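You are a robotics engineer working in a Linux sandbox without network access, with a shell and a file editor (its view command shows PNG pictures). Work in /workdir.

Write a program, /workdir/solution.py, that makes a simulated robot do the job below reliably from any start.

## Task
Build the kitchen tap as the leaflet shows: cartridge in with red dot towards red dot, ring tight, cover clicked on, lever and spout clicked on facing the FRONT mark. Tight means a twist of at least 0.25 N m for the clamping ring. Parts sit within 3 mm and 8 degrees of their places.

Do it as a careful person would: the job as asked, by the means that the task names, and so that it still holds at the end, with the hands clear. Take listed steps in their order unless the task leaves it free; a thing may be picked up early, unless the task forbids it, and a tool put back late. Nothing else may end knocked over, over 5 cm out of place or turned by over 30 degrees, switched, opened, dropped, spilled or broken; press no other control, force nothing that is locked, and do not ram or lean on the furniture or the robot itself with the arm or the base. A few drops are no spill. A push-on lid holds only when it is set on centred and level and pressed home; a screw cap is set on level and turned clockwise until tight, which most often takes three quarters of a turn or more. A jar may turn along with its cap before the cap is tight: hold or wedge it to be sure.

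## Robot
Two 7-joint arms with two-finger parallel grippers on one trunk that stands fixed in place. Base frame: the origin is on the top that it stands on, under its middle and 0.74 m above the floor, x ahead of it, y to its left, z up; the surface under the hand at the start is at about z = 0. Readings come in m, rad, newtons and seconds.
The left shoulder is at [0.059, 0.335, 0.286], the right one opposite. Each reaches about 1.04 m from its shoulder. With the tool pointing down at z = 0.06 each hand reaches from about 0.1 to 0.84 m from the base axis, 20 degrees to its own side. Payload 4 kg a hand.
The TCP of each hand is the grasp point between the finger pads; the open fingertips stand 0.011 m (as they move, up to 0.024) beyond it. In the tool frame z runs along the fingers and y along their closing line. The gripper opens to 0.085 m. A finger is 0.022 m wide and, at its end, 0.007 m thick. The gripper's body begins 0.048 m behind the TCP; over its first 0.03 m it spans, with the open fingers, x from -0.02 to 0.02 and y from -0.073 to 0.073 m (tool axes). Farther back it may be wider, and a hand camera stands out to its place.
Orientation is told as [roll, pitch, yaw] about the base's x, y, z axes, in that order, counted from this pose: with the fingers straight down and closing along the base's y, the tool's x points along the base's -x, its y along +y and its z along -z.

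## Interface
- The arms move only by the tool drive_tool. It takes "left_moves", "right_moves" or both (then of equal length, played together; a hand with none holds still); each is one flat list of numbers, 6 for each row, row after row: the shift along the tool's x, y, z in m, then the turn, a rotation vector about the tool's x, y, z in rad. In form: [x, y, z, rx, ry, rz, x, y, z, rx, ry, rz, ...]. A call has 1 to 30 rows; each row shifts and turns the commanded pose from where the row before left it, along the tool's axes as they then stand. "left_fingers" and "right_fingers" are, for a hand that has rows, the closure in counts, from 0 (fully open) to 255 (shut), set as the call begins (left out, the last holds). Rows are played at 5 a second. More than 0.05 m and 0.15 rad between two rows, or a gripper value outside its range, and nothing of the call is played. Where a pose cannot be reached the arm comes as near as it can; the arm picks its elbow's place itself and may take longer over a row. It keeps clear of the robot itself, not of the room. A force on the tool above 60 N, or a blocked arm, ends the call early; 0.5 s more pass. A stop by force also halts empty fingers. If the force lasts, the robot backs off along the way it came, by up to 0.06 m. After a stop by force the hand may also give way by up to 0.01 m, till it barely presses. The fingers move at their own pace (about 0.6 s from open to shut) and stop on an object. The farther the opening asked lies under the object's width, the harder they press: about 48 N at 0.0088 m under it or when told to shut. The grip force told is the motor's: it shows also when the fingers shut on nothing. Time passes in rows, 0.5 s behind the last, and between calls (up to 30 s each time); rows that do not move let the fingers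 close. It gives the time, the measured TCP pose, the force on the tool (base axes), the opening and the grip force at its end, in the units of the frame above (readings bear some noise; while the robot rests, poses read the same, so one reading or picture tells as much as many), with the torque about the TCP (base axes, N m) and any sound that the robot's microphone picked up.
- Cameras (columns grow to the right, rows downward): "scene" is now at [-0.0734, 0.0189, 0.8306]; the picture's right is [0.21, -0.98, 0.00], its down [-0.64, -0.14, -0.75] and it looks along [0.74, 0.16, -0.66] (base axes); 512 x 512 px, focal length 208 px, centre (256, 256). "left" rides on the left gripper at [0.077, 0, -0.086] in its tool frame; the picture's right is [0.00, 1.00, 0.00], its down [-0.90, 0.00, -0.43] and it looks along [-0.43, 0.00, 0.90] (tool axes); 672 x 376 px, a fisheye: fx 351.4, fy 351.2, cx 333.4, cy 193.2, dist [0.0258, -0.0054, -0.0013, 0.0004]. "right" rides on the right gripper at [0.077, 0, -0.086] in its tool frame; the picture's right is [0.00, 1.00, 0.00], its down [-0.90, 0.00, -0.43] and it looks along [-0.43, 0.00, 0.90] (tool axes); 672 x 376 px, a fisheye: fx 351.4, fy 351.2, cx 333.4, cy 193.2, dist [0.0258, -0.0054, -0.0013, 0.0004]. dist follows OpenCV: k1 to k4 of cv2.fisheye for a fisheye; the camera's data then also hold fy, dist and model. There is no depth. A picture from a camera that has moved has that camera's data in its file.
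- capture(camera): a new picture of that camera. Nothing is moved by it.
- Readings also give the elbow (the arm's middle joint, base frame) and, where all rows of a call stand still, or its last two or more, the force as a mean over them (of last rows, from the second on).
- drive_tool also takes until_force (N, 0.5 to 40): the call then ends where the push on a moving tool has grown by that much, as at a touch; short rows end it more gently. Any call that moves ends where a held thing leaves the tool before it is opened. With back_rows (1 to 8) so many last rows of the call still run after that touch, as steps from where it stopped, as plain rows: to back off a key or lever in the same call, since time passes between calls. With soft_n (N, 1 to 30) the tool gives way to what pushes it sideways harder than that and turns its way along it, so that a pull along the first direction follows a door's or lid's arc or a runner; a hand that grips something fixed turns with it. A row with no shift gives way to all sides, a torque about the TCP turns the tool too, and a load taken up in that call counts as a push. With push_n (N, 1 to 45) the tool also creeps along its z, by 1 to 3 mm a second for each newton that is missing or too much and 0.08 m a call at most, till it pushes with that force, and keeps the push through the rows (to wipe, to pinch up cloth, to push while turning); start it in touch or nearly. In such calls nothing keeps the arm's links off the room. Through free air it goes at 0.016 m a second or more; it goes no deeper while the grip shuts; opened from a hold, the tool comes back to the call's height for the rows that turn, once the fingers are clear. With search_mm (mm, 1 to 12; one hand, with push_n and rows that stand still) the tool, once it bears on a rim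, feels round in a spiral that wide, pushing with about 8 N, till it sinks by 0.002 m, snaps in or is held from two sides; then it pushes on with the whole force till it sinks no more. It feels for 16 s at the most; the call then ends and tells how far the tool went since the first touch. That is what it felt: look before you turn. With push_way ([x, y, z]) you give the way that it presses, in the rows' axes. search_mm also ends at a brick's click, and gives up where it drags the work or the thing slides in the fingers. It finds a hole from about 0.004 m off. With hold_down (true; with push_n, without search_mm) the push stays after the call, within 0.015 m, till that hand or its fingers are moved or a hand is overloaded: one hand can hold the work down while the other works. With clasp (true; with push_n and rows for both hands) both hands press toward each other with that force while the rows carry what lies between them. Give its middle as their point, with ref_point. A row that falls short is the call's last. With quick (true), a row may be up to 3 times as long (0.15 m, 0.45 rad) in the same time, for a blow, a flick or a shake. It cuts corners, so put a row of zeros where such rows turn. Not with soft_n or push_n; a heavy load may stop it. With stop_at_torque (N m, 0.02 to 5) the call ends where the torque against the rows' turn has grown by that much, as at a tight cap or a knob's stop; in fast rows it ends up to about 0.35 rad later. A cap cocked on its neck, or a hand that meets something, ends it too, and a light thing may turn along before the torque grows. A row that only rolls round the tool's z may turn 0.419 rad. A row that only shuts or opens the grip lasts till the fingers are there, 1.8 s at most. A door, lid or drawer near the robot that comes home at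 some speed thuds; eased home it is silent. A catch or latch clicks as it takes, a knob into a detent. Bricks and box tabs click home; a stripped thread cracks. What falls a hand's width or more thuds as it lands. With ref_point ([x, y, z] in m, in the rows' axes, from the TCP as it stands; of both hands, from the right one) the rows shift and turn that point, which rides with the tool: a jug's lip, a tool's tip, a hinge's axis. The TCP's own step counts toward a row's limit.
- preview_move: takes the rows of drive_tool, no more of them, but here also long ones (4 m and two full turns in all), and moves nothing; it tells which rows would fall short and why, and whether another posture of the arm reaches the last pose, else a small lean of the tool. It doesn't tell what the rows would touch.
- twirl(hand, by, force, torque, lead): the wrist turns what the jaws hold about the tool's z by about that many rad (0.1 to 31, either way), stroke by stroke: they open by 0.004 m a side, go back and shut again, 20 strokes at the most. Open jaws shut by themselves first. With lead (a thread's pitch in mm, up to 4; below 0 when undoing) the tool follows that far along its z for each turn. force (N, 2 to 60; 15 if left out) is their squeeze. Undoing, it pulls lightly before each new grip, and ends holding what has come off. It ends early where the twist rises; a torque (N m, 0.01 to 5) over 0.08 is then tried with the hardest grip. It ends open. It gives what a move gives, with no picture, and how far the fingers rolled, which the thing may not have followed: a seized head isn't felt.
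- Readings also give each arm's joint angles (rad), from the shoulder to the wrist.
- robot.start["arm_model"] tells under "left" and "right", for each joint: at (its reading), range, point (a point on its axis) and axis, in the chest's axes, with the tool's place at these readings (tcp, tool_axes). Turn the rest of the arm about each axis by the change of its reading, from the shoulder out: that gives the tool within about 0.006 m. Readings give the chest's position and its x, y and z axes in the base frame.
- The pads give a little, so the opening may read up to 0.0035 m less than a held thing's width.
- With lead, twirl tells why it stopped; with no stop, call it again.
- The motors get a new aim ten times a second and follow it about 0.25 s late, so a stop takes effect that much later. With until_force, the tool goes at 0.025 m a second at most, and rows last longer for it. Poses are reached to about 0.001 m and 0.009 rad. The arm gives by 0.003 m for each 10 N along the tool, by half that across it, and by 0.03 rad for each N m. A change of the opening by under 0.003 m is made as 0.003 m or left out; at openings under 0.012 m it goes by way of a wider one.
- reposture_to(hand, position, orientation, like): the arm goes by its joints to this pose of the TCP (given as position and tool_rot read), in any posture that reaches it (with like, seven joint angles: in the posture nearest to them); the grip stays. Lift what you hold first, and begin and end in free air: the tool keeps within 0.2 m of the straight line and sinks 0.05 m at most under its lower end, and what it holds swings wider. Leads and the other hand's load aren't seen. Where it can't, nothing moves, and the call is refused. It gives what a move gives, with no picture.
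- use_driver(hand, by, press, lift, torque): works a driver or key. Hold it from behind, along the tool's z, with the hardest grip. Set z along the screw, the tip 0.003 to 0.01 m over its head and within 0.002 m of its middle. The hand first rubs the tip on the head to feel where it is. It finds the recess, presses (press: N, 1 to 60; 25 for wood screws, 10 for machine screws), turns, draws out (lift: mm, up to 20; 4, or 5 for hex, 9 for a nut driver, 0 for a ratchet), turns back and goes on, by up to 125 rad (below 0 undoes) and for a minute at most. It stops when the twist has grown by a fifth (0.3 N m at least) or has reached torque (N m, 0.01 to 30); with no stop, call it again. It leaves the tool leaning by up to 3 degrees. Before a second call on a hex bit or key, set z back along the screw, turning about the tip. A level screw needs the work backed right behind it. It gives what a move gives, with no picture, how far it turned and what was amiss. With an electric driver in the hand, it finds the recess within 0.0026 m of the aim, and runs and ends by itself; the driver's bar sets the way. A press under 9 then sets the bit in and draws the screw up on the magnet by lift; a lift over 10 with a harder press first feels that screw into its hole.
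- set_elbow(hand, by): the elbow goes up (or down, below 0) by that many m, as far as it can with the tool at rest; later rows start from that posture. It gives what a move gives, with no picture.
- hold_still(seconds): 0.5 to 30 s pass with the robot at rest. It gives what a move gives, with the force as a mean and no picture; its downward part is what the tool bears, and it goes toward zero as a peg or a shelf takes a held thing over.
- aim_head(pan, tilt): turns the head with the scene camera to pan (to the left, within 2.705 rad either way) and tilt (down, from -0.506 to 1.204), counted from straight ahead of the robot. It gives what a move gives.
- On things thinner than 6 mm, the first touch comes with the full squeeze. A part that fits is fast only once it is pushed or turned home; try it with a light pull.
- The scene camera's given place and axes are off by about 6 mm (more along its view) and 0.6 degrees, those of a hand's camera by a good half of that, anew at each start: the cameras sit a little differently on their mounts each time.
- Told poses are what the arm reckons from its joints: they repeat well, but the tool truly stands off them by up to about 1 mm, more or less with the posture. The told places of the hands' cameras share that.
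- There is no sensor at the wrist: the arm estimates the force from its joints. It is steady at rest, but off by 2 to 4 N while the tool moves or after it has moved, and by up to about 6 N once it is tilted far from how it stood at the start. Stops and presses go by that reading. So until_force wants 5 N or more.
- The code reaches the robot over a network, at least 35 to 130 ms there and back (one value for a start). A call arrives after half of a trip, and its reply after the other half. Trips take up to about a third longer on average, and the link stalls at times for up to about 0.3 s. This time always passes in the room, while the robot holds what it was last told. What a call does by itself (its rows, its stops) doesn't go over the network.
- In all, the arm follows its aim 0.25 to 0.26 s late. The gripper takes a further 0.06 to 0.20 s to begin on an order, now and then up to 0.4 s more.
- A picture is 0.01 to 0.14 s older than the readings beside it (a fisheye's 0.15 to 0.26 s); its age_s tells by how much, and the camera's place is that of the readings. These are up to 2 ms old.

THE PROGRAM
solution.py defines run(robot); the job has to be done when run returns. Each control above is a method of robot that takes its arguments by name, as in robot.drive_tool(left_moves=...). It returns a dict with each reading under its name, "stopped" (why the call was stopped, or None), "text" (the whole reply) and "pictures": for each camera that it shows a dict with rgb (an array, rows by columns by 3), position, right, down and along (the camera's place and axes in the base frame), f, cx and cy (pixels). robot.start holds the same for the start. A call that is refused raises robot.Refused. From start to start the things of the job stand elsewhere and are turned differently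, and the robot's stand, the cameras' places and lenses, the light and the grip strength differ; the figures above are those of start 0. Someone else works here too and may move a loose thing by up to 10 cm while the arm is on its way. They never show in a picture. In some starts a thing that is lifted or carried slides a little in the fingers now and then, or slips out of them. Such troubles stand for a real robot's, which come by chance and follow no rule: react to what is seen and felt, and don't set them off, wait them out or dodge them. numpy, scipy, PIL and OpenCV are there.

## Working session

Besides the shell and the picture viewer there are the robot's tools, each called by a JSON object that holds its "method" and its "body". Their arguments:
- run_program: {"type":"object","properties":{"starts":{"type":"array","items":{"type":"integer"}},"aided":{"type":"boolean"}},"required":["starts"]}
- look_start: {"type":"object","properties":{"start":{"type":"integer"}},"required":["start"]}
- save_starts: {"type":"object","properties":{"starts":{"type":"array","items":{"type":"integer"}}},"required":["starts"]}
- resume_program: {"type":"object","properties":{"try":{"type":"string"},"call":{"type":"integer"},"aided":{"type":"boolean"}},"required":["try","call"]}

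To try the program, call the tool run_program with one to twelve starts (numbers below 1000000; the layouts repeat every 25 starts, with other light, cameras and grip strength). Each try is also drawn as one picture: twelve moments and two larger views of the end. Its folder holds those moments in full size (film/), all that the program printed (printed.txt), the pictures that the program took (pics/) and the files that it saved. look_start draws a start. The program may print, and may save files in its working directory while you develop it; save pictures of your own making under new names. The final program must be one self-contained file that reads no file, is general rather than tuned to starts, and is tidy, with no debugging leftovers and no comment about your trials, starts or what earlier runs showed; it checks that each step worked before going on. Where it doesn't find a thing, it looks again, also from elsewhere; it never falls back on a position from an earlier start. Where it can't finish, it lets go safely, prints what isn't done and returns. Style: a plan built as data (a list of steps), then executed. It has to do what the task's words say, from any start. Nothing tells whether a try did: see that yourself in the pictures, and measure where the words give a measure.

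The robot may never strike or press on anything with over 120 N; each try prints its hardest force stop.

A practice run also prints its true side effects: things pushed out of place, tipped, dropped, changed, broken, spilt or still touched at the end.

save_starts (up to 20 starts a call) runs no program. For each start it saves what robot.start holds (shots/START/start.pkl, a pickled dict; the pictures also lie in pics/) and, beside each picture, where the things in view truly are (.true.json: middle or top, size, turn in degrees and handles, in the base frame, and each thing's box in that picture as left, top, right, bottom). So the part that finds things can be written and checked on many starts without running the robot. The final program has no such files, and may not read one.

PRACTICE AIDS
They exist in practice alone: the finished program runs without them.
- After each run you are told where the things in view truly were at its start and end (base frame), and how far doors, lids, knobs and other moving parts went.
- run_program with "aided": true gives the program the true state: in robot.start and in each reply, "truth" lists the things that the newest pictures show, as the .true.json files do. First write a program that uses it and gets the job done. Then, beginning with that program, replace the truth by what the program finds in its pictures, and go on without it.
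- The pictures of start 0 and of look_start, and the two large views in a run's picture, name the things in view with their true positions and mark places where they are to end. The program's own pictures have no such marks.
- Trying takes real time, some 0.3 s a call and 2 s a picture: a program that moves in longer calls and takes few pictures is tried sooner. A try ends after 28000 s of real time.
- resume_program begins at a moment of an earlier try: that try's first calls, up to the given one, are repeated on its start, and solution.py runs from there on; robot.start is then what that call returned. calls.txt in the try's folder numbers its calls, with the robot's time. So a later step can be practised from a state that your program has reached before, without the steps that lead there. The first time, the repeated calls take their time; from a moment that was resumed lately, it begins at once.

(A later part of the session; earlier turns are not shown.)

```bash
cd /workdir/dev; wc -l src/*.py; cat src/10_geometry.py src/20_things.py src/25_parts.py
```

```text
  346 src/10_geometry.py
   87 src/20_things.py
  140 src/25_parts.py
  358 src/30_vision.py
  371 src/40_motion.py
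  126 src/50_bench.py
  197 src/60_lookout.py
  392 src/70_fitter.py
   74 src/80_plan.py
 2091 total
"""Builds the kitchen tap: cartridge, clamping ring, cover, lever and spout.

Every thing is described by a few solids. The same description serves to find the thing in
pictures, to keep the arms clear of it and to plan how to hold it. PLAN lists the steps.
Lengths are in metres, angles in radians; a pose is a 4 x 4 matrix.
"""
import functools
import itertools
from dataclasses import dataclass, field
from typing import Callable

import cv2
import numpy as np
from scipy.optimize import least_squares
from scipy.spatial.transform import Rotation

MM = 0.001
DEG = np.pi / 180
X, Y, Z = np.eye(3)


class Setback(Exception):
    """Something did not go as intended; the step may be tried again."""


# ---------------------------------------------------------------------------- poses

def unit(vectors):
    return vectors / (np.linalg.norm(vectors, axis=-1, keepdims=True) + 1e-12)


def shift(*offset):
    pose = np.eye(4)
    pose[:3, 3] = np.hstack(offset)
    return pose


def turn(axis, angle=1.0):
    pose = np.eye(4)
    pose[:3, :3] = cv2.Rodrigues(np.asarray(axis, float) * angle)[0]
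    return pose


def frame(position, axes):
    pose = shift(position)
    pose[:3, :3] = axes[:3, :3]
    return pose


def inverse(pose):
    return frame(-pose[:3, 3] @ pose[:3, :3], pose.T)


def carry(pose, points):
    return np.asarray(points) @ pose[:3, :3].T + pose[:3, 3]


def twist(pose):
    """The shift and the rotation vector of a pose, as six numbers."""
    return np.r_[pose[:3, 3], Rotation.from_matrix(pose[:3, :3]).as_rotvec()]


def untwist(numbers):
    return shift(numbers[:3]) @ turn(numbers[3:])


def apart(first, second):
    """Distance and angle between two poses."""
    step = twist(inverse(first) @ second)
    return np.linalg.norm(step[:3]), np.linalg.norm(step[3:])


def tilt(pose):
    return np.arccos(np.clip(pose[2, 2], -1, 1))


def heading(pose):
    return np.arctan2(pose[1, 0] - pose[0, 1], pose[0, 0] + pose[1, 1])


def bearing(way):
    return np.arctan2(way[1], way[0])


def swing(source, target):
    """The least turn that takes one direction into another."""
    axis = np.cross(source, target)
    return turn(unit(axis), np.arctan2(np.linalg.norm(axis), np.dot(source, target)))


def resting(up):
    """A turn that makes one of a thing's own directions point up."""
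    return turn(X, np.pi) if up[2] < -0.999 else swing(up, Z)


def around(count):
    return np.arange(count) * 2 * np.pi / count


def spread(low, high, step):
    """Evenly spaced values between two ends, about a step apart."""
    count = max(1, int(round((high - low) / step)))
    return low + (np.arange(count) + 0.5) * (high - low) / count


def thinned(points, spacing):
    """The points without those that lie close to an earlier one."""
    kept = []
    for point in points:
        if all(np.linalg.norm(point - other) > spacing for other in kept):
            kept.append(point)
    return kept


def grid(*values):
    return np.stack(np.meshgrid(*values, indexing="ij"), -1).reshape(-1, len(values))


# ---------------------------------------------------------------------------- solids
# A solid tells its distance from points and whether it hides points from an eye. It also gives
# points on its skin, and its creases and silhouette as lines: a point and a direction per row.

GRAZE = 0.15 * MM
CREASE_STEP = 0.25 * MM
NO_LINES = np.empty((0, 6))


def span_between(low, high, start, way):
    """The part of a ray, as multiples of way, that lies between two bounds."""
    way = np.where(np.abs(way) < 1e-9, 1e-9, way)
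    first, second = (low - start) / way, (high - start) / way
    return np.minimum(first, second), np.maximum(first, second)


class Box:
    def __init__(self, x, y, z, colour=None):
        self.low, self.high = np.array([x, y, z], float).T * MM
        self.colour = colour

    def distance(self, points):
        beyond = np.maximum(self.low - points, points - self.high)
        return np.linalg.norm(np.maximum(beyond, 0), axis=-1) + np.minimum(beyond.max(-1), 0)

    def hides(self, points, eye):
        enter, leave = span_between(self.low + GRAZE, self.high - GRAZE, points, eye - points)
        solid = (self.high - self.low).min() > 2 * GRAZE
        return solid & (np.maximum(enter.max(-1), 0) < np.minimum(leave.min(-1), 1))

    def sides(self, free, step):
        return grid(*[spread(low, high, step) if axis in free else (low, high)
                      for axis, (low, high) in enumerate(zip(self.low, self.high))])

    def skin(self, step):
        return np.vstack([self.sides(free, step) for free in ((0, 1), (0, 2), (1, 2))])

    def corners(self):
        return grid(*zip(self.low, self.high))

    def creases(self):
        lines = []
        for axis, way in enumerate(np.eye(3)):
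            points = self.sides([axis], CREASE_STEP)
            points = points[np.lexsort(np.delete(points, axis, 1).T)]
            lines.append(np.c_[points, np.tile(way, (len(points), 1))])
        return np.vstack(lines)

    def silhouette(self, eye, step):
        return NO_LINES


class Tube:
    """An upright cylinder, hollow if it has a bore."""

    def __init__(self, radius, z, colour=None, bore=0, at=(0, 0)):
        self.radius, self.bore, self.colour = radius * MM, bore * MM, colour
        self.low, self.high = np.array(z, float) * MM
        self.at = np.array(at, float) * MM
        self.walls = [self.radius, self.bore] if bore else [self.radius]

    def distance(self, points):
        out = np.linalg.norm(points[..., :2] - self.at, axis=-1)
        across = np.maximum(out - self.radius, self.bore - out if self.bore else -1)
        along = np.maximum(self.low - points[..., 2], points[..., 2] - self.high)
        return (np.hypot(np.maximum(across, 0), np.maximum(along, 0))
                + np.minimum(np.maximum(across, along), 0))

    def hides(self, points, eye):
        way = eye - points
        enter, leave = span_between(self.low + GRAZE, self.high - GRAZE, points[:, 2], way[:, 2])
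        start, flat = points[:, :2] - self.at, way[:, :2]
        speed = (flat ** 2).sum(1) + 1e-15
        nearest = -(start * flat).sum(1) / speed
        miss = ((start + nearest[:, None] * flat) ** 2).sum(1)
        half = np.sqrt(np.maximum((self.radius - GRAZE) ** 2 - miss, 0) / speed)
        enter = np.maximum(np.maximum(enter, nearest - half), 0)
        leave = np.minimum(np.minimum(leave, nearest + half), 1)
        widest = miss + speed * np.maximum((enter - nearest) ** 2, (leave - nearest) ** 2)
        solid = self.high - self.low > 2 * GRAZE
        return solid & (enter < leave) & (widest > (self.bore + GRAZE) ** 2)

    def rings(self, radius, heights, step):
        height, angle = grid(heights, around(max(6, int(2 * np.pi * radius / step)))).T
        cos, sin = np.cos(angle), np.sin(angle)
        return np.c_[self.at + radius * np.c_[cos, sin], height, -sin, cos, 0 * cos]

    def skin(self, step):
        walls = [self.rings(radius, spread(self.low, self.high, step), step)
                 for radius in self.walls]
        ends = [self.rings(radius, (self.low, self.high), step)
                for radius in spread(self.bore, self.radius, step)]
        return np.vstack(walls + ends)[:, :3]

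    def creases(self):
        return np.vstack([self.rings(radius, (self.low, self.high), CREASE_STEP)
                          for radius in self.walls])

    def silhouette(self, eye, step):
        towards = eye[:2] - self.at
        if np.linalg.norm(towards) < 1.2 * self.radius or self.high - self.low < step:
            return NO_LINES
        aside = np.arccos(self.radius / np.linalg.norm(towards)) * np.array([-1, 1])
        angle, height = grid(np.arctan2(towards[1], towards[0]) + aside,
                             spread(self.low, self.high, step)).T
        return np.c_[self.at + self.radius * np.c_[np.cos(angle), np.sin(angle)], height,
                     np.tile(Z, (len(height), 1))]


class Pipe:
    """A round bar along a path of straight pieces."""

    def __init__(self, radius, path, colour=None):
        self.radius, self.path, self.colour = radius * MM, np.array(path, float) * MM, colour

    def core(self, step):
        pieces = np.diff(self.path, axis=0)
        ends = np.r_[0, np.cumsum(np.linalg.norm(pieces, axis=1))]
        marks = spread(0, ends[-1], step)
        piece = np.searchsorted(ends, marks) - 1
        ways = unit(pieces)[piece]
        return self.path[piece] + ways * (marks - ends[piece])[:, None], ways

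    def distance(self, points):
        offset, pieces = points[..., None, :] - self.path[:-1], np.diff(self.path, axis=0)
        part = np.clip((offset * pieces).sum(-1) / (pieces ** 2).sum(-1), 0, 1)
        return np.linalg.norm(offset - part[..., None] * pieces, axis=-1).min(-1) - self.radius

    def hides(self, points, eye):
        core = self.core(self.radius / 2)[0][1:-1] - eye
        ways, length = unit(points - eye), np.linalg.norm(points - eye, axis=1)
        along = ways @ core.T
        nearest = np.clip(along, 0, length[:, None])
        miss = (core ** 2).sum(1) - 2 * along * nearest + nearest ** 2
        return miss.min(1) < (0.95 * self.radius) ** 2

    def skin(self, step):
        core, ways = self.core(step)
        first = unit(np.cross(ways, (1, 0.01, 0.02)))
        second = np.cross(ways, first)
        return np.vstack([core + self.radius * (first * np.cos(angle) + second * np.sin(angle))
                          for angle in around(max(6, int(2 * np.pi * self.radius / step)))])

    def creases(self):
        return NO_LINES

    def silhouette(self, eye, step):
        core, ways = self.core(step)
        towards = eye - core
        towards -= ways * (towards * ways).sum(1, keepdims=True)
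        lean = np.minimum(self.radius / (np.linalg.norm(towards, axis=1, keepdims=True) + 1e-9), 1)
        aside = np.cross(ways, unit(towards)) * np.sqrt(1 - lean ** 2)
        lines = [np.c_[core + self.radius * (unit(towards) * lean + side * aside), ways]
                 for side in (-1, 1)]
        return np.vstack(lines)[np.tile(lean[:, 0] < 0.8, 2)]


class Body:
    """Solids that hold together, at a pose. A body can be a solid of another body."""

    def __init__(self, *solids, pose=np.eye(4), known=None):
        self.solids, self.pose, self.back = solids, pose, inverse(pose)
        self.known = {} if known is None else known

    def at(self, pose):
        return Body(*self.solids, pose=pose, known=self.known)

    def recall(self, key, work):
            self.known[key] = work()

    @property
    def middle(self):
        return carry(self.pose, self.recall("middle", lambda: self.at(np.eye(4)).skin(0.01).mean(0)))

    def lines(self, local):
        return np.c_[carry(self.pose, local[:, :3]), local[:, 3:] @ self.pose[:3, :3].T]

    def distance(self, points):
        points = carry(self.back, points)
        return np.min([solid.distance(points) for solid in self.solids], axis=0)

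    def hides(self, points, eye):
        points, eye = carry(self.back, points), carry(self.back, eye)
        return np.any([solid.hides(points, eye) for solid in self.solids], axis=0)

    def skin(self, step):
        return carry(self.pose, self.recall(
            step, lambda: np.vstack([solid.skin(step) for solid in self.solids])))

    def creases(self, every=1):
        return self.lines(self.recall("creases", self.true_creases)[::every])

    def true_creases(self):
        """The solids' creases, without those where two solids join flush."""
        lines = np.vstack([solid.creases() for solid in self.solids])
        first = unit(np.cross(lines[:, 3:], np.where(np.abs(lines[:, 5:]) > 0.9, X, Z)))
        second = np.cross(lines[:, 3:], first)
        local = self.at(np.eye(4))
        filled = sum(local.distance(lines[:, :3] + GRAZE / 3 * (a * first + b * second)) < 0
                     for a, b in itertools.product((-1, 1), repeat=2))
        return lines[filled % 2 == 1]

    def silhouette(self, eye, step):
        eye = carry(self.back, eye)
        return self.lines(np.vstack([solid.silhouette(eye, step) for solid in self.solids]))

    def outline(self, eye, step):
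        return np.vstack([self.creases(max(1, round(step / CREASE_STEP))),
                          self.silhouette(eye, step)])

    def patches(self, step):
        """Pairs of a colour's name and the points on the skin that bear it."""
        own = [patch for solid in self.solids for patch in (
            solid.patches(step) if isinstance(solid, Body) else [(solid.colour, solid.skin(step))])]
        return [(colour, carry(self.pose, points)) for colour, points in own if colour]

    def nearness(self, points, within):
        """Like distance, but saves the work for points farther off than asked."""
        def bounds():
            skin = self.at(np.eye(4)).skin(0.01) / MM
            return Box(*zip(skin.min(0) - 2, skin.max(0) + 2))
        distance = self.recall("bounds", bounds).distance(carry(self.back, points))
        near = distance < within
        if near.any():
            distance[near] = self.distance(points[near])
        return distance


# ---------------------------------------------------------------------------- the things
# Sizes of solids are in millimetres. On the slab, x runs from the socket to the tap's body and
# -y points to the FRONT mark. A part's origin is the middle of its foot, with z up when fitted.

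SLAB_TOP, BOARD_TOP = 36 * MM, 9 * MM
STONE_TINT = np.array([1.0, 0.98, 1.02])
BODY_AT, SOCKET_AT = (52, 20), (-48, 20)

SLAB = Body(
    Box((-104.8, 104.8), (-74.8, 74.8), (0, 34.7), "dark"),
    Box((-25.1, 25.1), (-70.1, -57.9), (35.8, 36), "label"),
    Tube(5.9, (35.8, 36), "red", at=(16, 20)),
    Tube(5.9, (35.8, 36), "blue", at=(88, 20)),
    Tube(25.9, (34, 85.2), at=BODY_AT, bore=18.2),
    Tube(19.7, (85, 93.5), "brass", at=BODY_AT, bore=18.2),
    Tube(23, (34, 39.8), at=SOCKET_AT),
    Tube(19.85, (41.9, 65.6), at=SOCKET_AT, bore=11.3))

BOARD = Body(
    Box((-95, 95), (-125, 125), (0, 8.5), "teak"),
    Box((-45, 45), (-121.5, -110), (8.8, 9), "label"))
RAILS = Body(Box((-62, -22), (-54, -42), (9, 18)), Box((-62, -22), (-73, -67), (9, 18)))
PEGS = Body(Box((-50, -40), (50, 60), (9, 35)), Tube(15, (9, 35), at=(45, 70), bore=11))
BOARD_ROOM = Body(Box((-95, 95), (-125, 125), (0, 160)))

PAGE = shift(0, -0.095, 0.003) @ turn(X, 62 * DEG)
LEAFLET = Body(Box((-210, 210), (-96, 96), (0, 3), "grey"),
               Body(Box((-210, 210), (0, 297), (-2, 0), "grey"), pose=PAGE))
LEAFLET_ROOM = Body(Box((-228, 228), (-112, 112), (0, 12)),
                    Body(Box((-228, 228), (-10, 312), (-70, 18)), pose=PAGE))

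CARTRIDGE = Body(
    Tube(17.5, (1.2, 41.8), "blue"),
    Tube(12, (41.8, 52.9), "grey"),
    Tube(11.2, (52, 53.8)),
    Box((-5, 5), (-5, 5), (53.8, 70.4), "grey"),
    Box((-4.05, 4.05), (-4.05, 4.05), (70, 71.8)),
    Tube(2.25, (53.85, 53.95), "red", at=(-8.4, 0)),
    Tube(2.25, (53.85, 53.95), "blue", at=(8.4, 0)),
    Tube(2, (-5, 2), at=(-9, -8)),
    Tube(2, (-5, 2), at=(9, -8)))

RING = Body(Tube(23, (0.2, 11), "brass", bore=20), Tube(22.55, (10.2, 13.8), "brass", bore=12.6))
COVER = Body(Tube(25.95, (0, 16.3), "grey", bore=24.1), Tube(25.5, (16, 17.9), "grey", bore=12.75))

LEVER = Body(
    Box((-13.1, 13.1), (-13.1, 13.1), (0, 23.1), "grey"),
    Box((-5.6, 5.6), (-88.5, -14.5), (16, 23), "grey"),
    Box((-7, 7), (-90, -12), (17, 21.4)),
    Box((-5.3, 5.3), (-5.3, 5.3), (-0.2, -0.1)))

QUARTER = np.linspace(0, np.pi / 2, 6)
SPOUT = Body(
    Tube(8.8, (2.2, 4.5)),
    Tube(9.9, (4, 26), "brass"),
    Tube(15, (25.2, 33.7)),
    Tube(10.6, (33, 35.2)),
    Pipe(10.4, [(0, 0, 35)]
         + [(0, -24.2 + 24.2 * np.cos(a), 108.8 + 24.2 * np.sin(a)) for a in QUARTER]
         + [(0, -112.2 - 12.5 * np.sin(a), 120.5 + 12.5 * np.cos(a)) for a in QUARTER]
         + [(0, -124.7, 108.3)], "grey"),
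    Tube(11.15, (98.6, 108.3), at=(0, -124.7)))


def finger_reach(gap):
    """How far the fingertips stand beyond the TCP at an opening."""
    return np.sqrt(0.05715 ** 2 - (gap / 2 - 0.0052) ** 2) - 0.0323


def gripper(gap):
    """The hand in the tool's frame."""
    tip, half = finger_reach(gap) / MM, gap / 2 / MM
    fingers = [Box(x, sorted(side * np.array(y)), z) for side in (-1, 1) for x, y, z in (
        ((-11, 11), (half, half + 8), (tip - 37.5, tip)),
        ((-13, 13), (half + 1, half + 14), (tip - 44, tip - 19)),
        ((-20, 20), (half * 0.7, half + 27), (-60, tip - 40)),
        ((-20, 20), (0, 63 + half * 0.28), (-90, -52)))]
    return Body(*fingers, Box((-20, 20), (-40, 40), (-100, -48)))


WRIST = Body(
    Tube(38, (-150, -85)),
    Tube(47, (-330, -150)),
    Box((20, 101), (-18, 18), (-135, -81)),
    Box((30, 84), (-50, 50), (-175, -130)))


# ---------------------------------------------------------------------------- parts and grips

@dataclass(eq=False)
class Grip:
    """A way to hold a part: the tool's pose in the part's frame and the part's width there."""
    tool: np.ndarray
    width: float
    cost: float = 0


def grip_at(point, pointing, closing, width, depth=0, cost=0):
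    """The fingers point and close along two directions and end depth beyond a point (in mm)."""
    tcp = np.multiply(point, MM) + pointing * (depth * MM - finger_reach(width * MM))
    return Grip(frame(tcp, np.c_[np.cross(closing, pointing), closing, pointing]), width * MM, cost)


def level_ways(count):
    return [turn(Z, angle)[:3, 0] for angle in around(count)]


def from_above(height, closings, width, cost=0):
    return [grip_at((0, 0, height + higher), -Z, closing, width, cost=cost + 2 * higher)
            for closing in closings for higher in (0, 2)]


def aslant(point, ahead, closings, width, depths, slants=(30, 45, 60), cost=0):
    """Grips that lean away from a direction, to either side, about the closing line."""
    return [grip_at(point, turn(closing, slant * DEG)[:3, :3] @ ahead, closing, width, depth,
                    cost + (max(depths) - depth) / 2)
            for closing in closings for slant in sorted({*slants, *np.negative(slants)})
            for depth in depths]


def rolled(grips, angles, wider=0):
    """The grips, leaning sideways as well, to get at a part that lies beside something tall."""
    def roll(grip, angle):
        pads = shift(0, 0, finger_reach(grip.width) - 6 * MM)
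        return Grip(grip.tool @ pads @ turn(X, angle * DEG) @ inverse(pads), grip.width + wider * MM, grip.cost)
    return grips + [roll(grip, side * angle) for grip in grips for angle in angles for side in (-1, 1)]


@dataclass(eq=False)
class Thing:
    name: str
    shape: Body
    room: Body = None       # what the arms keep out of, if that is more than its shape
    ups: list = (Z,)        # its own directions that may point up when it lies loose
    floors: list = (0,)     # the heights that it may lie on
    spins: int = 2          # in how many turns about its axis it looks nearly the same
    is_round: bool = False

    def leaning_ups(self):
        """The directions that may point up when it has come to lie against something."""
        tilts = spread(0, np.pi, 11 * DEG)
        ways = [(turn(Z, azimuth) @ turn(Y, angle))[:3, 2] for angle in tilts
                for azimuth in around(1 if self.is_round else int(30 * np.sin(angle)) + 1)]
        return [way for way in ways if self.is_round or max(np.dot(self.ups, way)) > np.cos(36 * DEG)]


@dataclass(eq=False)
class Part(Thing):
    floors: list = (0, BOARD_TOP, 18 * MM, SLAB_TOP)
    spins: int = 1
    board: Thing = None         # where it is laid out
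    holder: np.ndarray = None   # its pose on that board, if there is a holder for it
    seat: np.ndarray = None     # its pose on the slab when it is fitted
    entry: float = 0            # how far above the seat it begins to enter
    loose: float = 0            # how far above the seat it comes without force
    clicks: bool = False
    swivel: float = 0           # how far it may be turned about the seat as it enters
    grips: list = ()            # ways to hold it for fitting
    firm_grips: list = ()       # ways to hold it for pushing it home, if those won't do
    handles: list = ()          # more ways to hold it, for turning it over
    stands: list = ()           # sets of ups to set it down with, the most useful first
    most_lean: float = 64 * DEG  # of the hand that takes it or sets it down


def seat_at(place, height):
    return shift(np.multiply((*place, height), MM))


def disc(name, shape, width, height, **more):
    """A round, flat part that goes over the cartridge. Set down steeply, it topples upright."""
    closings, slants = level_ways(24), (0, 30, 47, 73)
    steep = [Z * np.cos(60 * DEG) + way * np.sin(60 * DEG) for way in closings]
    return Part(name, shape, ups=[Z, -Z, X], is_round=True, board=valve_board, swivel=np.pi,
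                seat=seat_at(BODY_AT, 86), grips=from_above(3.5, closings[::2], width),
                handles=aslant((0, 0, height / 2), -Z, closings, width, (4, 0), slants)
                + aslant((0, 0, height / 2), Z, closings, width, (4, 0), slants)
                + aslant((0, 0, height + 3), -Z, closings, width, (10,), slants)
                + aslant((0, 0, -3), Z, closings, width, (10,), slants),
                stands=[[Z], steep, [-Z]], most_lean=76 * DEG, **more)


slab = Thing("slab", SLAB)
leaflet = Thing("leaflet", LEAFLET, LEAFLET_ROOM)
any_board = Thing("board", BOARD)
valve_board = Thing("valve parts board", Body(BOARD, RAILS))
spout_board = Thing("spout parts board", Body(BOARD, PEGS))
BOARDS = [valve_board, spout_board]

cartridge = Part(
    "cartridge", CARTRIDGE, ups=[Z, X], spins=8, board=valve_board,
    seat=seat_at(BODY_AT, 54), entry=38.5 * MM, loose=32.5 * MM,
    grips=from_above(58, (Y, -Y), 10) + from_above(58, (X, -X), 10, cost=3),
    handles=aslant((0, 0, 26), -Z, level_ways(24), 35, (9, 5), slants=range(0, 136, 15)),
    stands=[[Z], level_ways(24)])

ring = disc("clamping ring", RING, 46, 13.8, entry=11.8 * MM, loose=5 * MM)
cover = disc("cover", COVER, 51.9, 17.9, entry=13.8 * MM, loose=1.5 * MM, clicks=True)

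lever = Part(
    "lever", LEVER, ups=[Z, unit(Z + 0.22 * Y), -Z, X, -X, -Y], board=spout_board,
    holder=shift(-0.045, 0.055, 0.018),
    seat=seat_at(BODY_AT, 109), entry=17 * MM, loose=2 * MM, clicks=True,
    grips=from_above(6, [X], 26) + from_above(6, [-X], 26, cost=3),
    handles=aslant((0, 0, 11.5), -Z, (X, -X), 26, (6, 3), slants=range(30, 181, 15))
    + aslant((0, 0, 11.5), Y, (Z, -Z), 23, (6, 3), slants=range(30, 121, 15))
    + [grip for out in (41, 58, 76)
       for grip in rolled(aslant((0, -out, 19.5), -Z, (X, -X), 14, (6, 2), (0, 30, 180), 6), [25])
       + rolled(aslant((0, -out, 19.5), Y, (Z, -Z), 7, (5, 2), (55, 90, 125), 6), [25], wider=2)],
    stands=[[Z], [-Y], [-Z, X, -X]])

SPOUT_SIDES = [unit(side - 0.05 * Z) for side in (X, -X)]
spout = Part(
    "spout", SPOUT, ups=[Z, *SPOUT_SIDES], board=spout_board,
    holder=shift(0.045, 0.07, 0.009) @ turn(X, 3 * DEG),
    seat=seat_at(SOCKET_AT, 41), entry=23 * MM, loose=1.5 * MM, clicks=True, swivel=np.pi / 2,
    grips=[grip_at((0, -40, 133), -Z, X, 20.8, 15), grip_at((0, -40, 133), -Z, -X, 20.8, 15, cost=6)]
    + aslant((0, 0, 85), -Z, (Y, -Y), 20.8, (4, 2), slants=(40, 50, 60), cost=12),
    firm_grips=from_above(76, [X], 20.8) + from_above(76, [-X], 20.8, cost=3),
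    handles=[grip for point, along, across in (
        ((0, 0, 95), Z, Y), ((0, 0, 60), Z, Y), ((0, -45, 133), Y, Z), ((0, -90, 133), Y, Z))
        for grip in rolled(aslant(point, along, (across, -across), 20.8, (6, 3), (60, 90, 120)), [15])],
    stands=[SPOUT_SIDES])

PARTS = [cartridge, ring, cover, lever, spout]
```

```bash
cd /workdir/dev; cat src/30_vision.py
```

```text
# ---------------------------------------------------------------------------- pictures

def ramp(values, low, high):
    return np.clip((values - low) / (high - low), 0, 1)


def geometric_mean(weighted):
    values, weights = np.transpose(weighted)
    return np.exp(np.average(np.log(values), weights=weights))


def likeness(colour, rgb):
    """How much white-balanced pixels look like a named colour, from 0 to 1."""
    red, green, blue = np.moveaxis(np.log(rgb + 6), -1, 0)
    warm, ruddy = red - blue, red - green
    if colour == "blue":
        return ramp(-warm, 0.25, 0.6)
    if colour == "red":
        return ramp(ruddy, 0.4, 0.75) * ramp(green - blue, 0.45, 0.25)
    if colour == "brass":
        return ramp(green - blue, 0.35, 0.6)
    if colour == "teak":
        return ramp(ruddy, 0.13, 0.19) * ramp(green - blue, 0.45, 0.33)
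    if colour == "label":
        return ramp(green, 4.5, 4.9) * ramp(ruddy, 0.2, 0.1)
    neutral = ramp(np.hypot(warm, ruddy), 0.32, 0.18)
    return neutral * ramp(green, 5.1, 4.8) if colour == "dark" else neutral


@dataclass
class Camera:
    """What has been learnt about a camera: its true seat on the mount and its colour cast."""
    mount: np.ndarray = field(default_factory=lambda: np.eye(4))
    balance: np.ndarray = field(default_factory=lambda: np.ones(3, np.float32))
    calibrated: bool = False


class View:
    """One picture, with the camera's place and the robot's parts that block its sight."""

    def __init__(self, picture, camera, blinds):
        self.picture, self.camera, self.blinds = picture, camera, blinds
        left, _, right = np.linalg.svd(np.array([picture[k] for k in ("right", "down", "along")]).T)
        self.told = frame(picture["position"], left @ right)
        self.focal = np.array([picture["f"], picture.get("fy", picture["f"])])
        self.middle = np.array([picture["cx"], picture["cy"]])
        self.lens = picture.get("dist")
        self.image = cv2.GaussianBlur(np.asarray(picture["rgb"], np.float32), (0, 0), 0.6)
        self.size = np.array(self.image.shape[1::-1])

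    @property
    def pose(self):
        return self.told @ self.camera.mount

    @property
    def eye(self):
        return self.pose[:3, 3]

    def bulge(self, angle):
        return np.polyval([*self.lens[::-1], 1], angle ** 2)

    def project(self, points):
        local = carry(inverse(self.pose), points)
        if self.lens is None:
            scale = 1 / np.maximum(local[..., 2], 1e-6)
        else:
            out = np.hypot(local[..., 0], local[..., 1]) + 1e-12
            angle = np.arctan2(out, local[..., 2])
            scale = angle * self.bulge(angle) / out
        return local[..., :2] * scale[..., None] * self.focal + self.middle

    def on_level(self, pixels, height):
        """Where the rays of fisheye pixels meet a level plane."""
        flat = (pixels - self.middle) / self.focal
        angle = out = np.linalg.norm(flat, axis=-1, keepdims=True)
        for _ in range(4):
            angle = out / self.bulge(angle)
        rays = np.c_[unit(flat) * np.sin(angle), np.cos(angle)] @ self.pose[:3, :3].T
        return self.eye + rays * (height - self.eye[2]) / rays[:, 2:]

    def sample(self, pixels):
        maps = pixels.reshape(len(pixels), -1, 2).astype(np.float32)
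        rgb = cv2.remap(self.image, maps, None, cv2.INTER_LINEAR, borderMode=cv2.BORDER_REPLICATE)
        return rgb.reshape(*pixels.shape[:-1], 3) * self.camera.balance

    def colours(self, points):
        return self.sample(self.project(points))

    def sees(self, points, bodies=()):
        pixels = self.project(points)
        seen = ((pixels > 4) & (pixels < self.size - 5)).all(-1)
        for body in (*bodies, *self.blinds):
            seen[seen] = ~body.hides(points[seen], self.eye)
        return seen

    def pixel_size(self, point):
        return np.linalg.norm(point - self.eye) / self.focal[0]

    def trace(self, lines, reach):
        """Finds the picture's edge beside each outline point.

        Gives the pixels' direction across the outline, how far off the edge lies, and how
        clear it is from 0 to 1.
        """
        pixels = self.project(lines[:, :3])
        along = unit(self.project(lines[:, :3] + 1e-4 * lines[:, 3:]) - pixels)
        across = along[:, ::-1] * (1, -1)
        steps = np.arange(-reach - 1, reach + 1.1, 0.5)
        strip = self.sample(pixels[:, None, None] + across[:, None, None] * steps[:, None, None]
                            + along[:, None, None] * np.array([[-1.5], [0], [1.5]]))
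        profile = strip.mean(2)
        slope = np.linalg.norm(profile[:, 2:] - profile[:, :-2], axis=-1)
        askew = np.linalg.norm(strip[:, 2:-2, 2] - strip[:, 2:-2, 0], axis=-1) / 3
        before, here, after = slope[:, :-2], slope[:, 1:-1], slope[:, 2:]
        clear = (here >= before) * (here > after) * here ** 2 / (here ** 2 + 4 * askew ** 2 + 16)
        merit = clear * here ** 0.3 * np.exp(-(steps[2:-2] / reach) ** 2)
        best = np.arange(len(lines)), merit.argmax(1)
        finer = (after - before)[best] / np.maximum((2 * here - before - after)[best], 1e-3) / 4
        return across, steps[2:-2][best[1]] + np.clip(finer, -0.25, 0.25), clear[best]


def level_grid(centre, count, cell, height):
    steps = np.arange(-count, count + 1) * cell
    return grid(centre[0] + steps, centre[1] + steps, [height]).reshape(len(steps), -1, 3)


class Sight:
    """Pictures of one place, and the known bodies that stand in them."""

    def __init__(self, views, known=()):
        self.views, self.known = views, known
        self.explained = {}

    def shows(self, view, points, body=None):
        """Which points a view sees past the known bodies and past the body that they lie on."""
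        seen = view.sees(points, [body] if body else [])
        seen[seen] = view.sees(points[seen] + 3 * MM * unit(view.eye - points[seen]), self.known)
        return seen

    def outline(self, view, body, spacing=3):
        lines = body.outline(view.eye, spacing * view.pixel_size(body.middle))
        return lines[self.shows(view, lines[:, :3], body)]

    def explains(self, view, points):
        """Which points fall on the outline of a known body."""
        if view not in self.explained:
            mask = np.zeros(view.size, np.uint8)
            for body in self.known:
                mask[tuple(np.rint(view.project(self.outline(view, body, 2)[:, :3])).astype(int).T)] = 1
            self.explained[view] = cv2.dilate(mask, None) > 0
        return self.explained[view][tuple(np.rint(view.project(points)).astype(int).T)]

    def fit(self, body, give, pivot=None, reaches=(7, 5, 3, 2, 1.5)):
        """Moves a body until its outline lies on the pictures' edges.

        give says how readily it shifts along and turns about the axes of the pivot's frame.
        """
        pivot = shift(body.middle) if pivot is None else pivot
        give = np.multiply(give, [MM] * 3 + [DEG] * 3)
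        nudges = 1e-5 * np.vstack([0 * X, pivot[:3, :3].T])[:, None]
        moved, placed = np.zeros(6), body
        for reach in reaches:
            slopes, offsets, weights = [], [], []
            for view in self.views:
                lines = self.outline(view, placed)
                if len(lines) < 5:
                    continue
                across, offset, clear = view.trace(lines, reach)
                pixels = view.project(lines[:, :3] + nudges)
                pull = ((pixels[1:] - pixels[0]) * across).sum(-1).T / 1e-5
                arm = carry(inverse(pivot), lines[:, :3]) - moved[:3]
                slopes.append(np.c_[pull, np.cross(arm, pull)] * give)
                offsets.append(offset)
                weights.append(clear)
            if not slopes:
                break
            slope, offset, weight = np.vstack(slopes), np.hstack(offsets), np.hstack(weights)
            step = np.zeros(6)
            for scale in (1.0, 0.5, 0.35, 0.3, 0.3):
                trusted = slope.T * weight / reach / (1 + ((offset - slope @ step) / (scale * reach)) ** 2)
                step = np.linalg.solve(trusted @ slope + np.eye(6), trusted @ offset - moved / give)
            step *= give
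            moved = twist(frame(moved[:3] + step[:3], turn(step[3:]) @ turn(moved[3:])))
            placed = body.at(pivot @ untwist(moved) @ inverse(pivot) @ body.pose)
        return placed

    def edge_support(self, body):
        """How well the pictures' edges, in every direction, bear a body out; from 0 to 1."""
        groups = [(0.1, 0.1)]
        for view in self.views:
            lines = self.outline(view, body)
            lines = lines[~self.explains(view, lines[:, :3])]
            if len(lines):
                across, offset, clear = view.trace(lines, 2)
                directions = np.rint(bearing(across.T) / np.pi * 4) % 4
                for direction in range(4):
                    marks = (clear * np.exp(-(offset / 1.1) ** 2))[directions == direction]
                    groups.append(((marks.sum() + 0.5) / (len(marks) + 5), len(marks) ** 0.5))
        return geometric_mean(groups)

    def support(self, body):
        """The edges' support, lessened for each of the body's colours that does not show."""
        shades = {}
        for view in self.views:
            for colour, points in body.patches(6 * view.pixel_size(body.middle)):
                points = points[self.shows(view, points, body)]
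                if len(points):
                    shades.setdefault(colour, []).extend(likeness(colour, view.colours(points)))
        return self.edge_support(body) * geometric_mean([(1, 10)] + [
            (0.3 + 0.7 * ramp(np.mean(marks), 0.1, 0.5), min(len(marks), 30)) for marks in shades.values()])

    def best_fit(self, bodies, give, pivot=None):
        return max((self.fit(body, give, pivot) for body in bodies), key=self.support)


class Field:
    """Level slices through pictures of a square of the table, to sweep shapes across."""

    DIRECTIONS = 8
    SLICE = 4 * MM

    def __init__(self, sight, centre, half, cell):
        self.sight, self.centre, self.cell = sight, centre, cell
        self.count = int(half / cell)
        self.slices, self.charts = {}, {}

    def slice(self, level):
        """For each view: its colours on a level, their gradients' moments and where it sees."""
        if level not in self.slices:
            points = level_grid(self.centre, self.count, self.cell, level * self.SLICE)
            self.slices[level] = []
            for view in self.sight.views:
                rgb = view.colours(points)
                dx, dy = np.gradient(cv2.GaussianBlur(rgb, (0, 0), 0.6), axis=(0, 1))
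                moments = cv2.GaussianBlur(np.dstack([(dx * dx).sum(-1), 2 * (dx * dy).sum(-1),
                                                      (dy * dy).sum(-1)]), (0, 0), 0.9)
                coarse = points[::4, ::4]
                seen = self.sight.shows(view, coarse.reshape(-1, 3)).reshape(coarse.shape[:2])
                seen = cv2.erode(cv2.resize(seen.astype(np.float32), rgb.shape[:2]), None)
                self.slices[level].append((rgb, moments, seen))
        return self.slices[level]

    def chart(self, level, feature):
        """How strongly a colour, or an edge of a numbered direction, shows on a level."""
        def respond(rgb, moments):
            if isinstance(feature, str):
                return 0.6 * likeness(feature, rgb)
            cos, sin = np.cos(feature * np.pi / self.DIRECTIONS), np.sin(feature * np.pi / self.DIRECTIONS)
            across = np.maximum(moments @ np.float32([sin * sin, -cos * sin, cos * cos]), 0)
            along = np.maximum(moments @ np.float32([cos * cos, cos * sin, sin * sin]), 0)
            return cv2.GaussianBlur(across / (across + 5 * along + 60), (0, 0), 0.6)

        if (level, feature) not in self.charts:
            shown = sum(respond(rgb, moments) * seen for rgb, moments, seen in self.slice(level))
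            seen = sum(seen for _, _, seen in self.slice(level))
            self.charts[level, feature] = np.float32(shown / (seen + 0.5))
        return self.charts[level, feature]

    def score(self, points, features):
        """The mean response at the points, for every shift of them across the field."""
        size = 2 * self.count + 1
        total = np.zeros((size, size), np.float32)
        cells = np.rint(points / (self.cell, self.cell, self.SLICE)).astype(int).tolist()
        for (i, j, level), feature in zip(cells, features):
            total[max(0, -i):size - max(0, i), max(0, -j):size - max(0, j)] += self.chart(
                level, feature)[max(0, i):size - max(0, -i), max(0, j):size - max(0, -j)]
        return total / len(points)

    def sweep(self, shape, rest, floors, is_round, keep):
        """The likeliest places, with their scores, of a shape that lies in one way on a floor."""
        skin = shape.at(rest).skin(0.004)
        middle = (skin.min(0) + skin.max(0)) / 2
        body = shape.at(shift(-middle[:2], -skin[:, 2].min()) @ rest)
        radius = np.linalg.norm(skin[:, :2] - middle[:2], axis=1).max()
        sky = np.array([0.3, 0.2, 10])
        lines = body.outline(sky, self.cell)
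        lines = lines[~body.hides(lines[:, :3], sky) & (np.abs(lines[:, 5]) < 0.5)]
        lines = lines[::len(lines) // 70 + 1]
        patches = [(colour, points[~body.hides(points, sky)]) for colour, points in body.patches(self.cell)]
        shades = [(colour, point) for colour, points in patches for point in points]
        shades = shades[::len(shades) // 35 + 1]
        points = np.vstack([lines[:, :3]] + [point for _, point in shades])
        peaks = []
        yaws = [0] if is_round else spread(0, 2 * np.pi, 2.2 * self.cell / radius)
        for floor, yaw in itertools.product(floors, yaws):
            bins = np.rint((np.arctan2(lines[:, 4], lines[:, 3]) + yaw) / np.pi * self.DIRECTIONS)
            features = (bins.astype(int) % self.DIRECTIONS).tolist() + [colour for colour, _ in shades]
            total = self.score(carry(shift(0, 0, floor) @ turn(Z, yaw), points), features)
            for _ in range(keep):
                _, best, _, (j, i) = cv2.minMaxLoc(total)
                cv2.circle(total, (j, i), int(radius / 2 / self.cell), 0, -1)
                place = self.centre[:2] + (np.array([i, j]) - self.count) * self.cell
                peaks.append((best, shift(place, floor) @ turn(Z, yaw)))
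        found = []
        for best, pose in sorted(peaks, key=lambda peak: -peak[0]):
            if all(distance > radius / 2 or angle > 1
                   for distance, angle in (apart(pose, other) for _, other in found)):
                found.append((best, pose))
            if len(found) == keep:
                break
        return [(best, shape.at(pose @ body.pose)) for best, pose in found]


def balance_colours(views, stone):
    """Takes a camera's colour cast from the slab's grey stone."""
    camera = views[0].camera
    points = carry(stone.pose, grid(spread(-0.09, 0.09, 0.004), spread(-0.05, 0.06, 0.004), [SLAB_TOP]))
    colours = np.vstack([view.colours(points)[view.sees(points, [stone])] for view in views])
    if len(colours):
        grey = np.median(colours, axis=0) / camera.balance
        camera.balance = np.float32(grey.mean() / grey * STONE_TINT)


def calibrate(views, stone):
    """Finds a hand camera's true seat from the slab's speckles; tells whether the pictures agreed."""
    camera, sift = views[0].camera, cv2.SIFT_create(contrastThreshold=0.02)
    cell, count = 0.5 * MM, 260
    points = level_grid(stone.pose[:3, 3], count, cell, SLAB_TOP)
    on_top = (np.abs(carry(stone.back, points)[..., :2]) < (0.098, 0.068)).all(-1)
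    marks = []
    for view in views:
        grey = np.uint8(np.minimum(view.colours(points).mean(-1), 255))
        keys, looks = sift.detectAndCompute(grey, np.uint8(on_top))
        if len(keys) < 20:
            continue
        cells = np.array([key.pt[::-1] for key in keys]) - 0.25
        places = points[0, 0] + np.c_[cells * cell, np.zeros(len(cells))]
        seen = view.sees(places + 2 * MM * Z, [stone])
        if seen.sum() >= 20:
            marks.append((view, places[seen], looks[seen]))
    pairs = []
    for (one, here, one_looks), (other, there, other_looks) in itertools.combinations(marks, 2):
        matches = [(best.queryIdx, best.trainIdx)
                   for best, second in cv2.BFMatcher().knnMatch(one_looks, other_looks, k=2)
                   if best.distance < 0.75 * second.distance
                   and np.linalg.norm(here[best.queryIdx] - there[best.trainIdx]) < 0.015]
        if len(matches) >= 8:
            first, second = np.transpose(matches)
            pairs.append((one, one.project(here[first]), other, other.project(there[second])))
    if len(pairs) < len(views):
        return False
    doubt = np.r_[[4 * MM] * 3, [0.5 * DEG] * 3, MM]

    def misfit(errors):
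        camera.mount = untwist(errors[:6] * doubt[:6])
        height = SLAB_TOP + errors[6] * doubt[6]
        gaps = [(one.on_level(here, height) - other.on_level(there, height))[:, :2].ravel()
                / np.sqrt(len(here) / 20 + 1) for one, here, other, there in pairs]
        return np.r_[np.hstack(gaps) / (0.5 * MM), errors / 2]

    errors = least_squares(misfit, np.zeros(7), loss="soft_l1").x
    errors = least_squares(misfit, errors, loss="cauchy").x
    agreed = np.median(np.abs(misfit(errors))) < 0.5
    if not agreed:
        camera.mount = np.eye(4)
    return agreed
```

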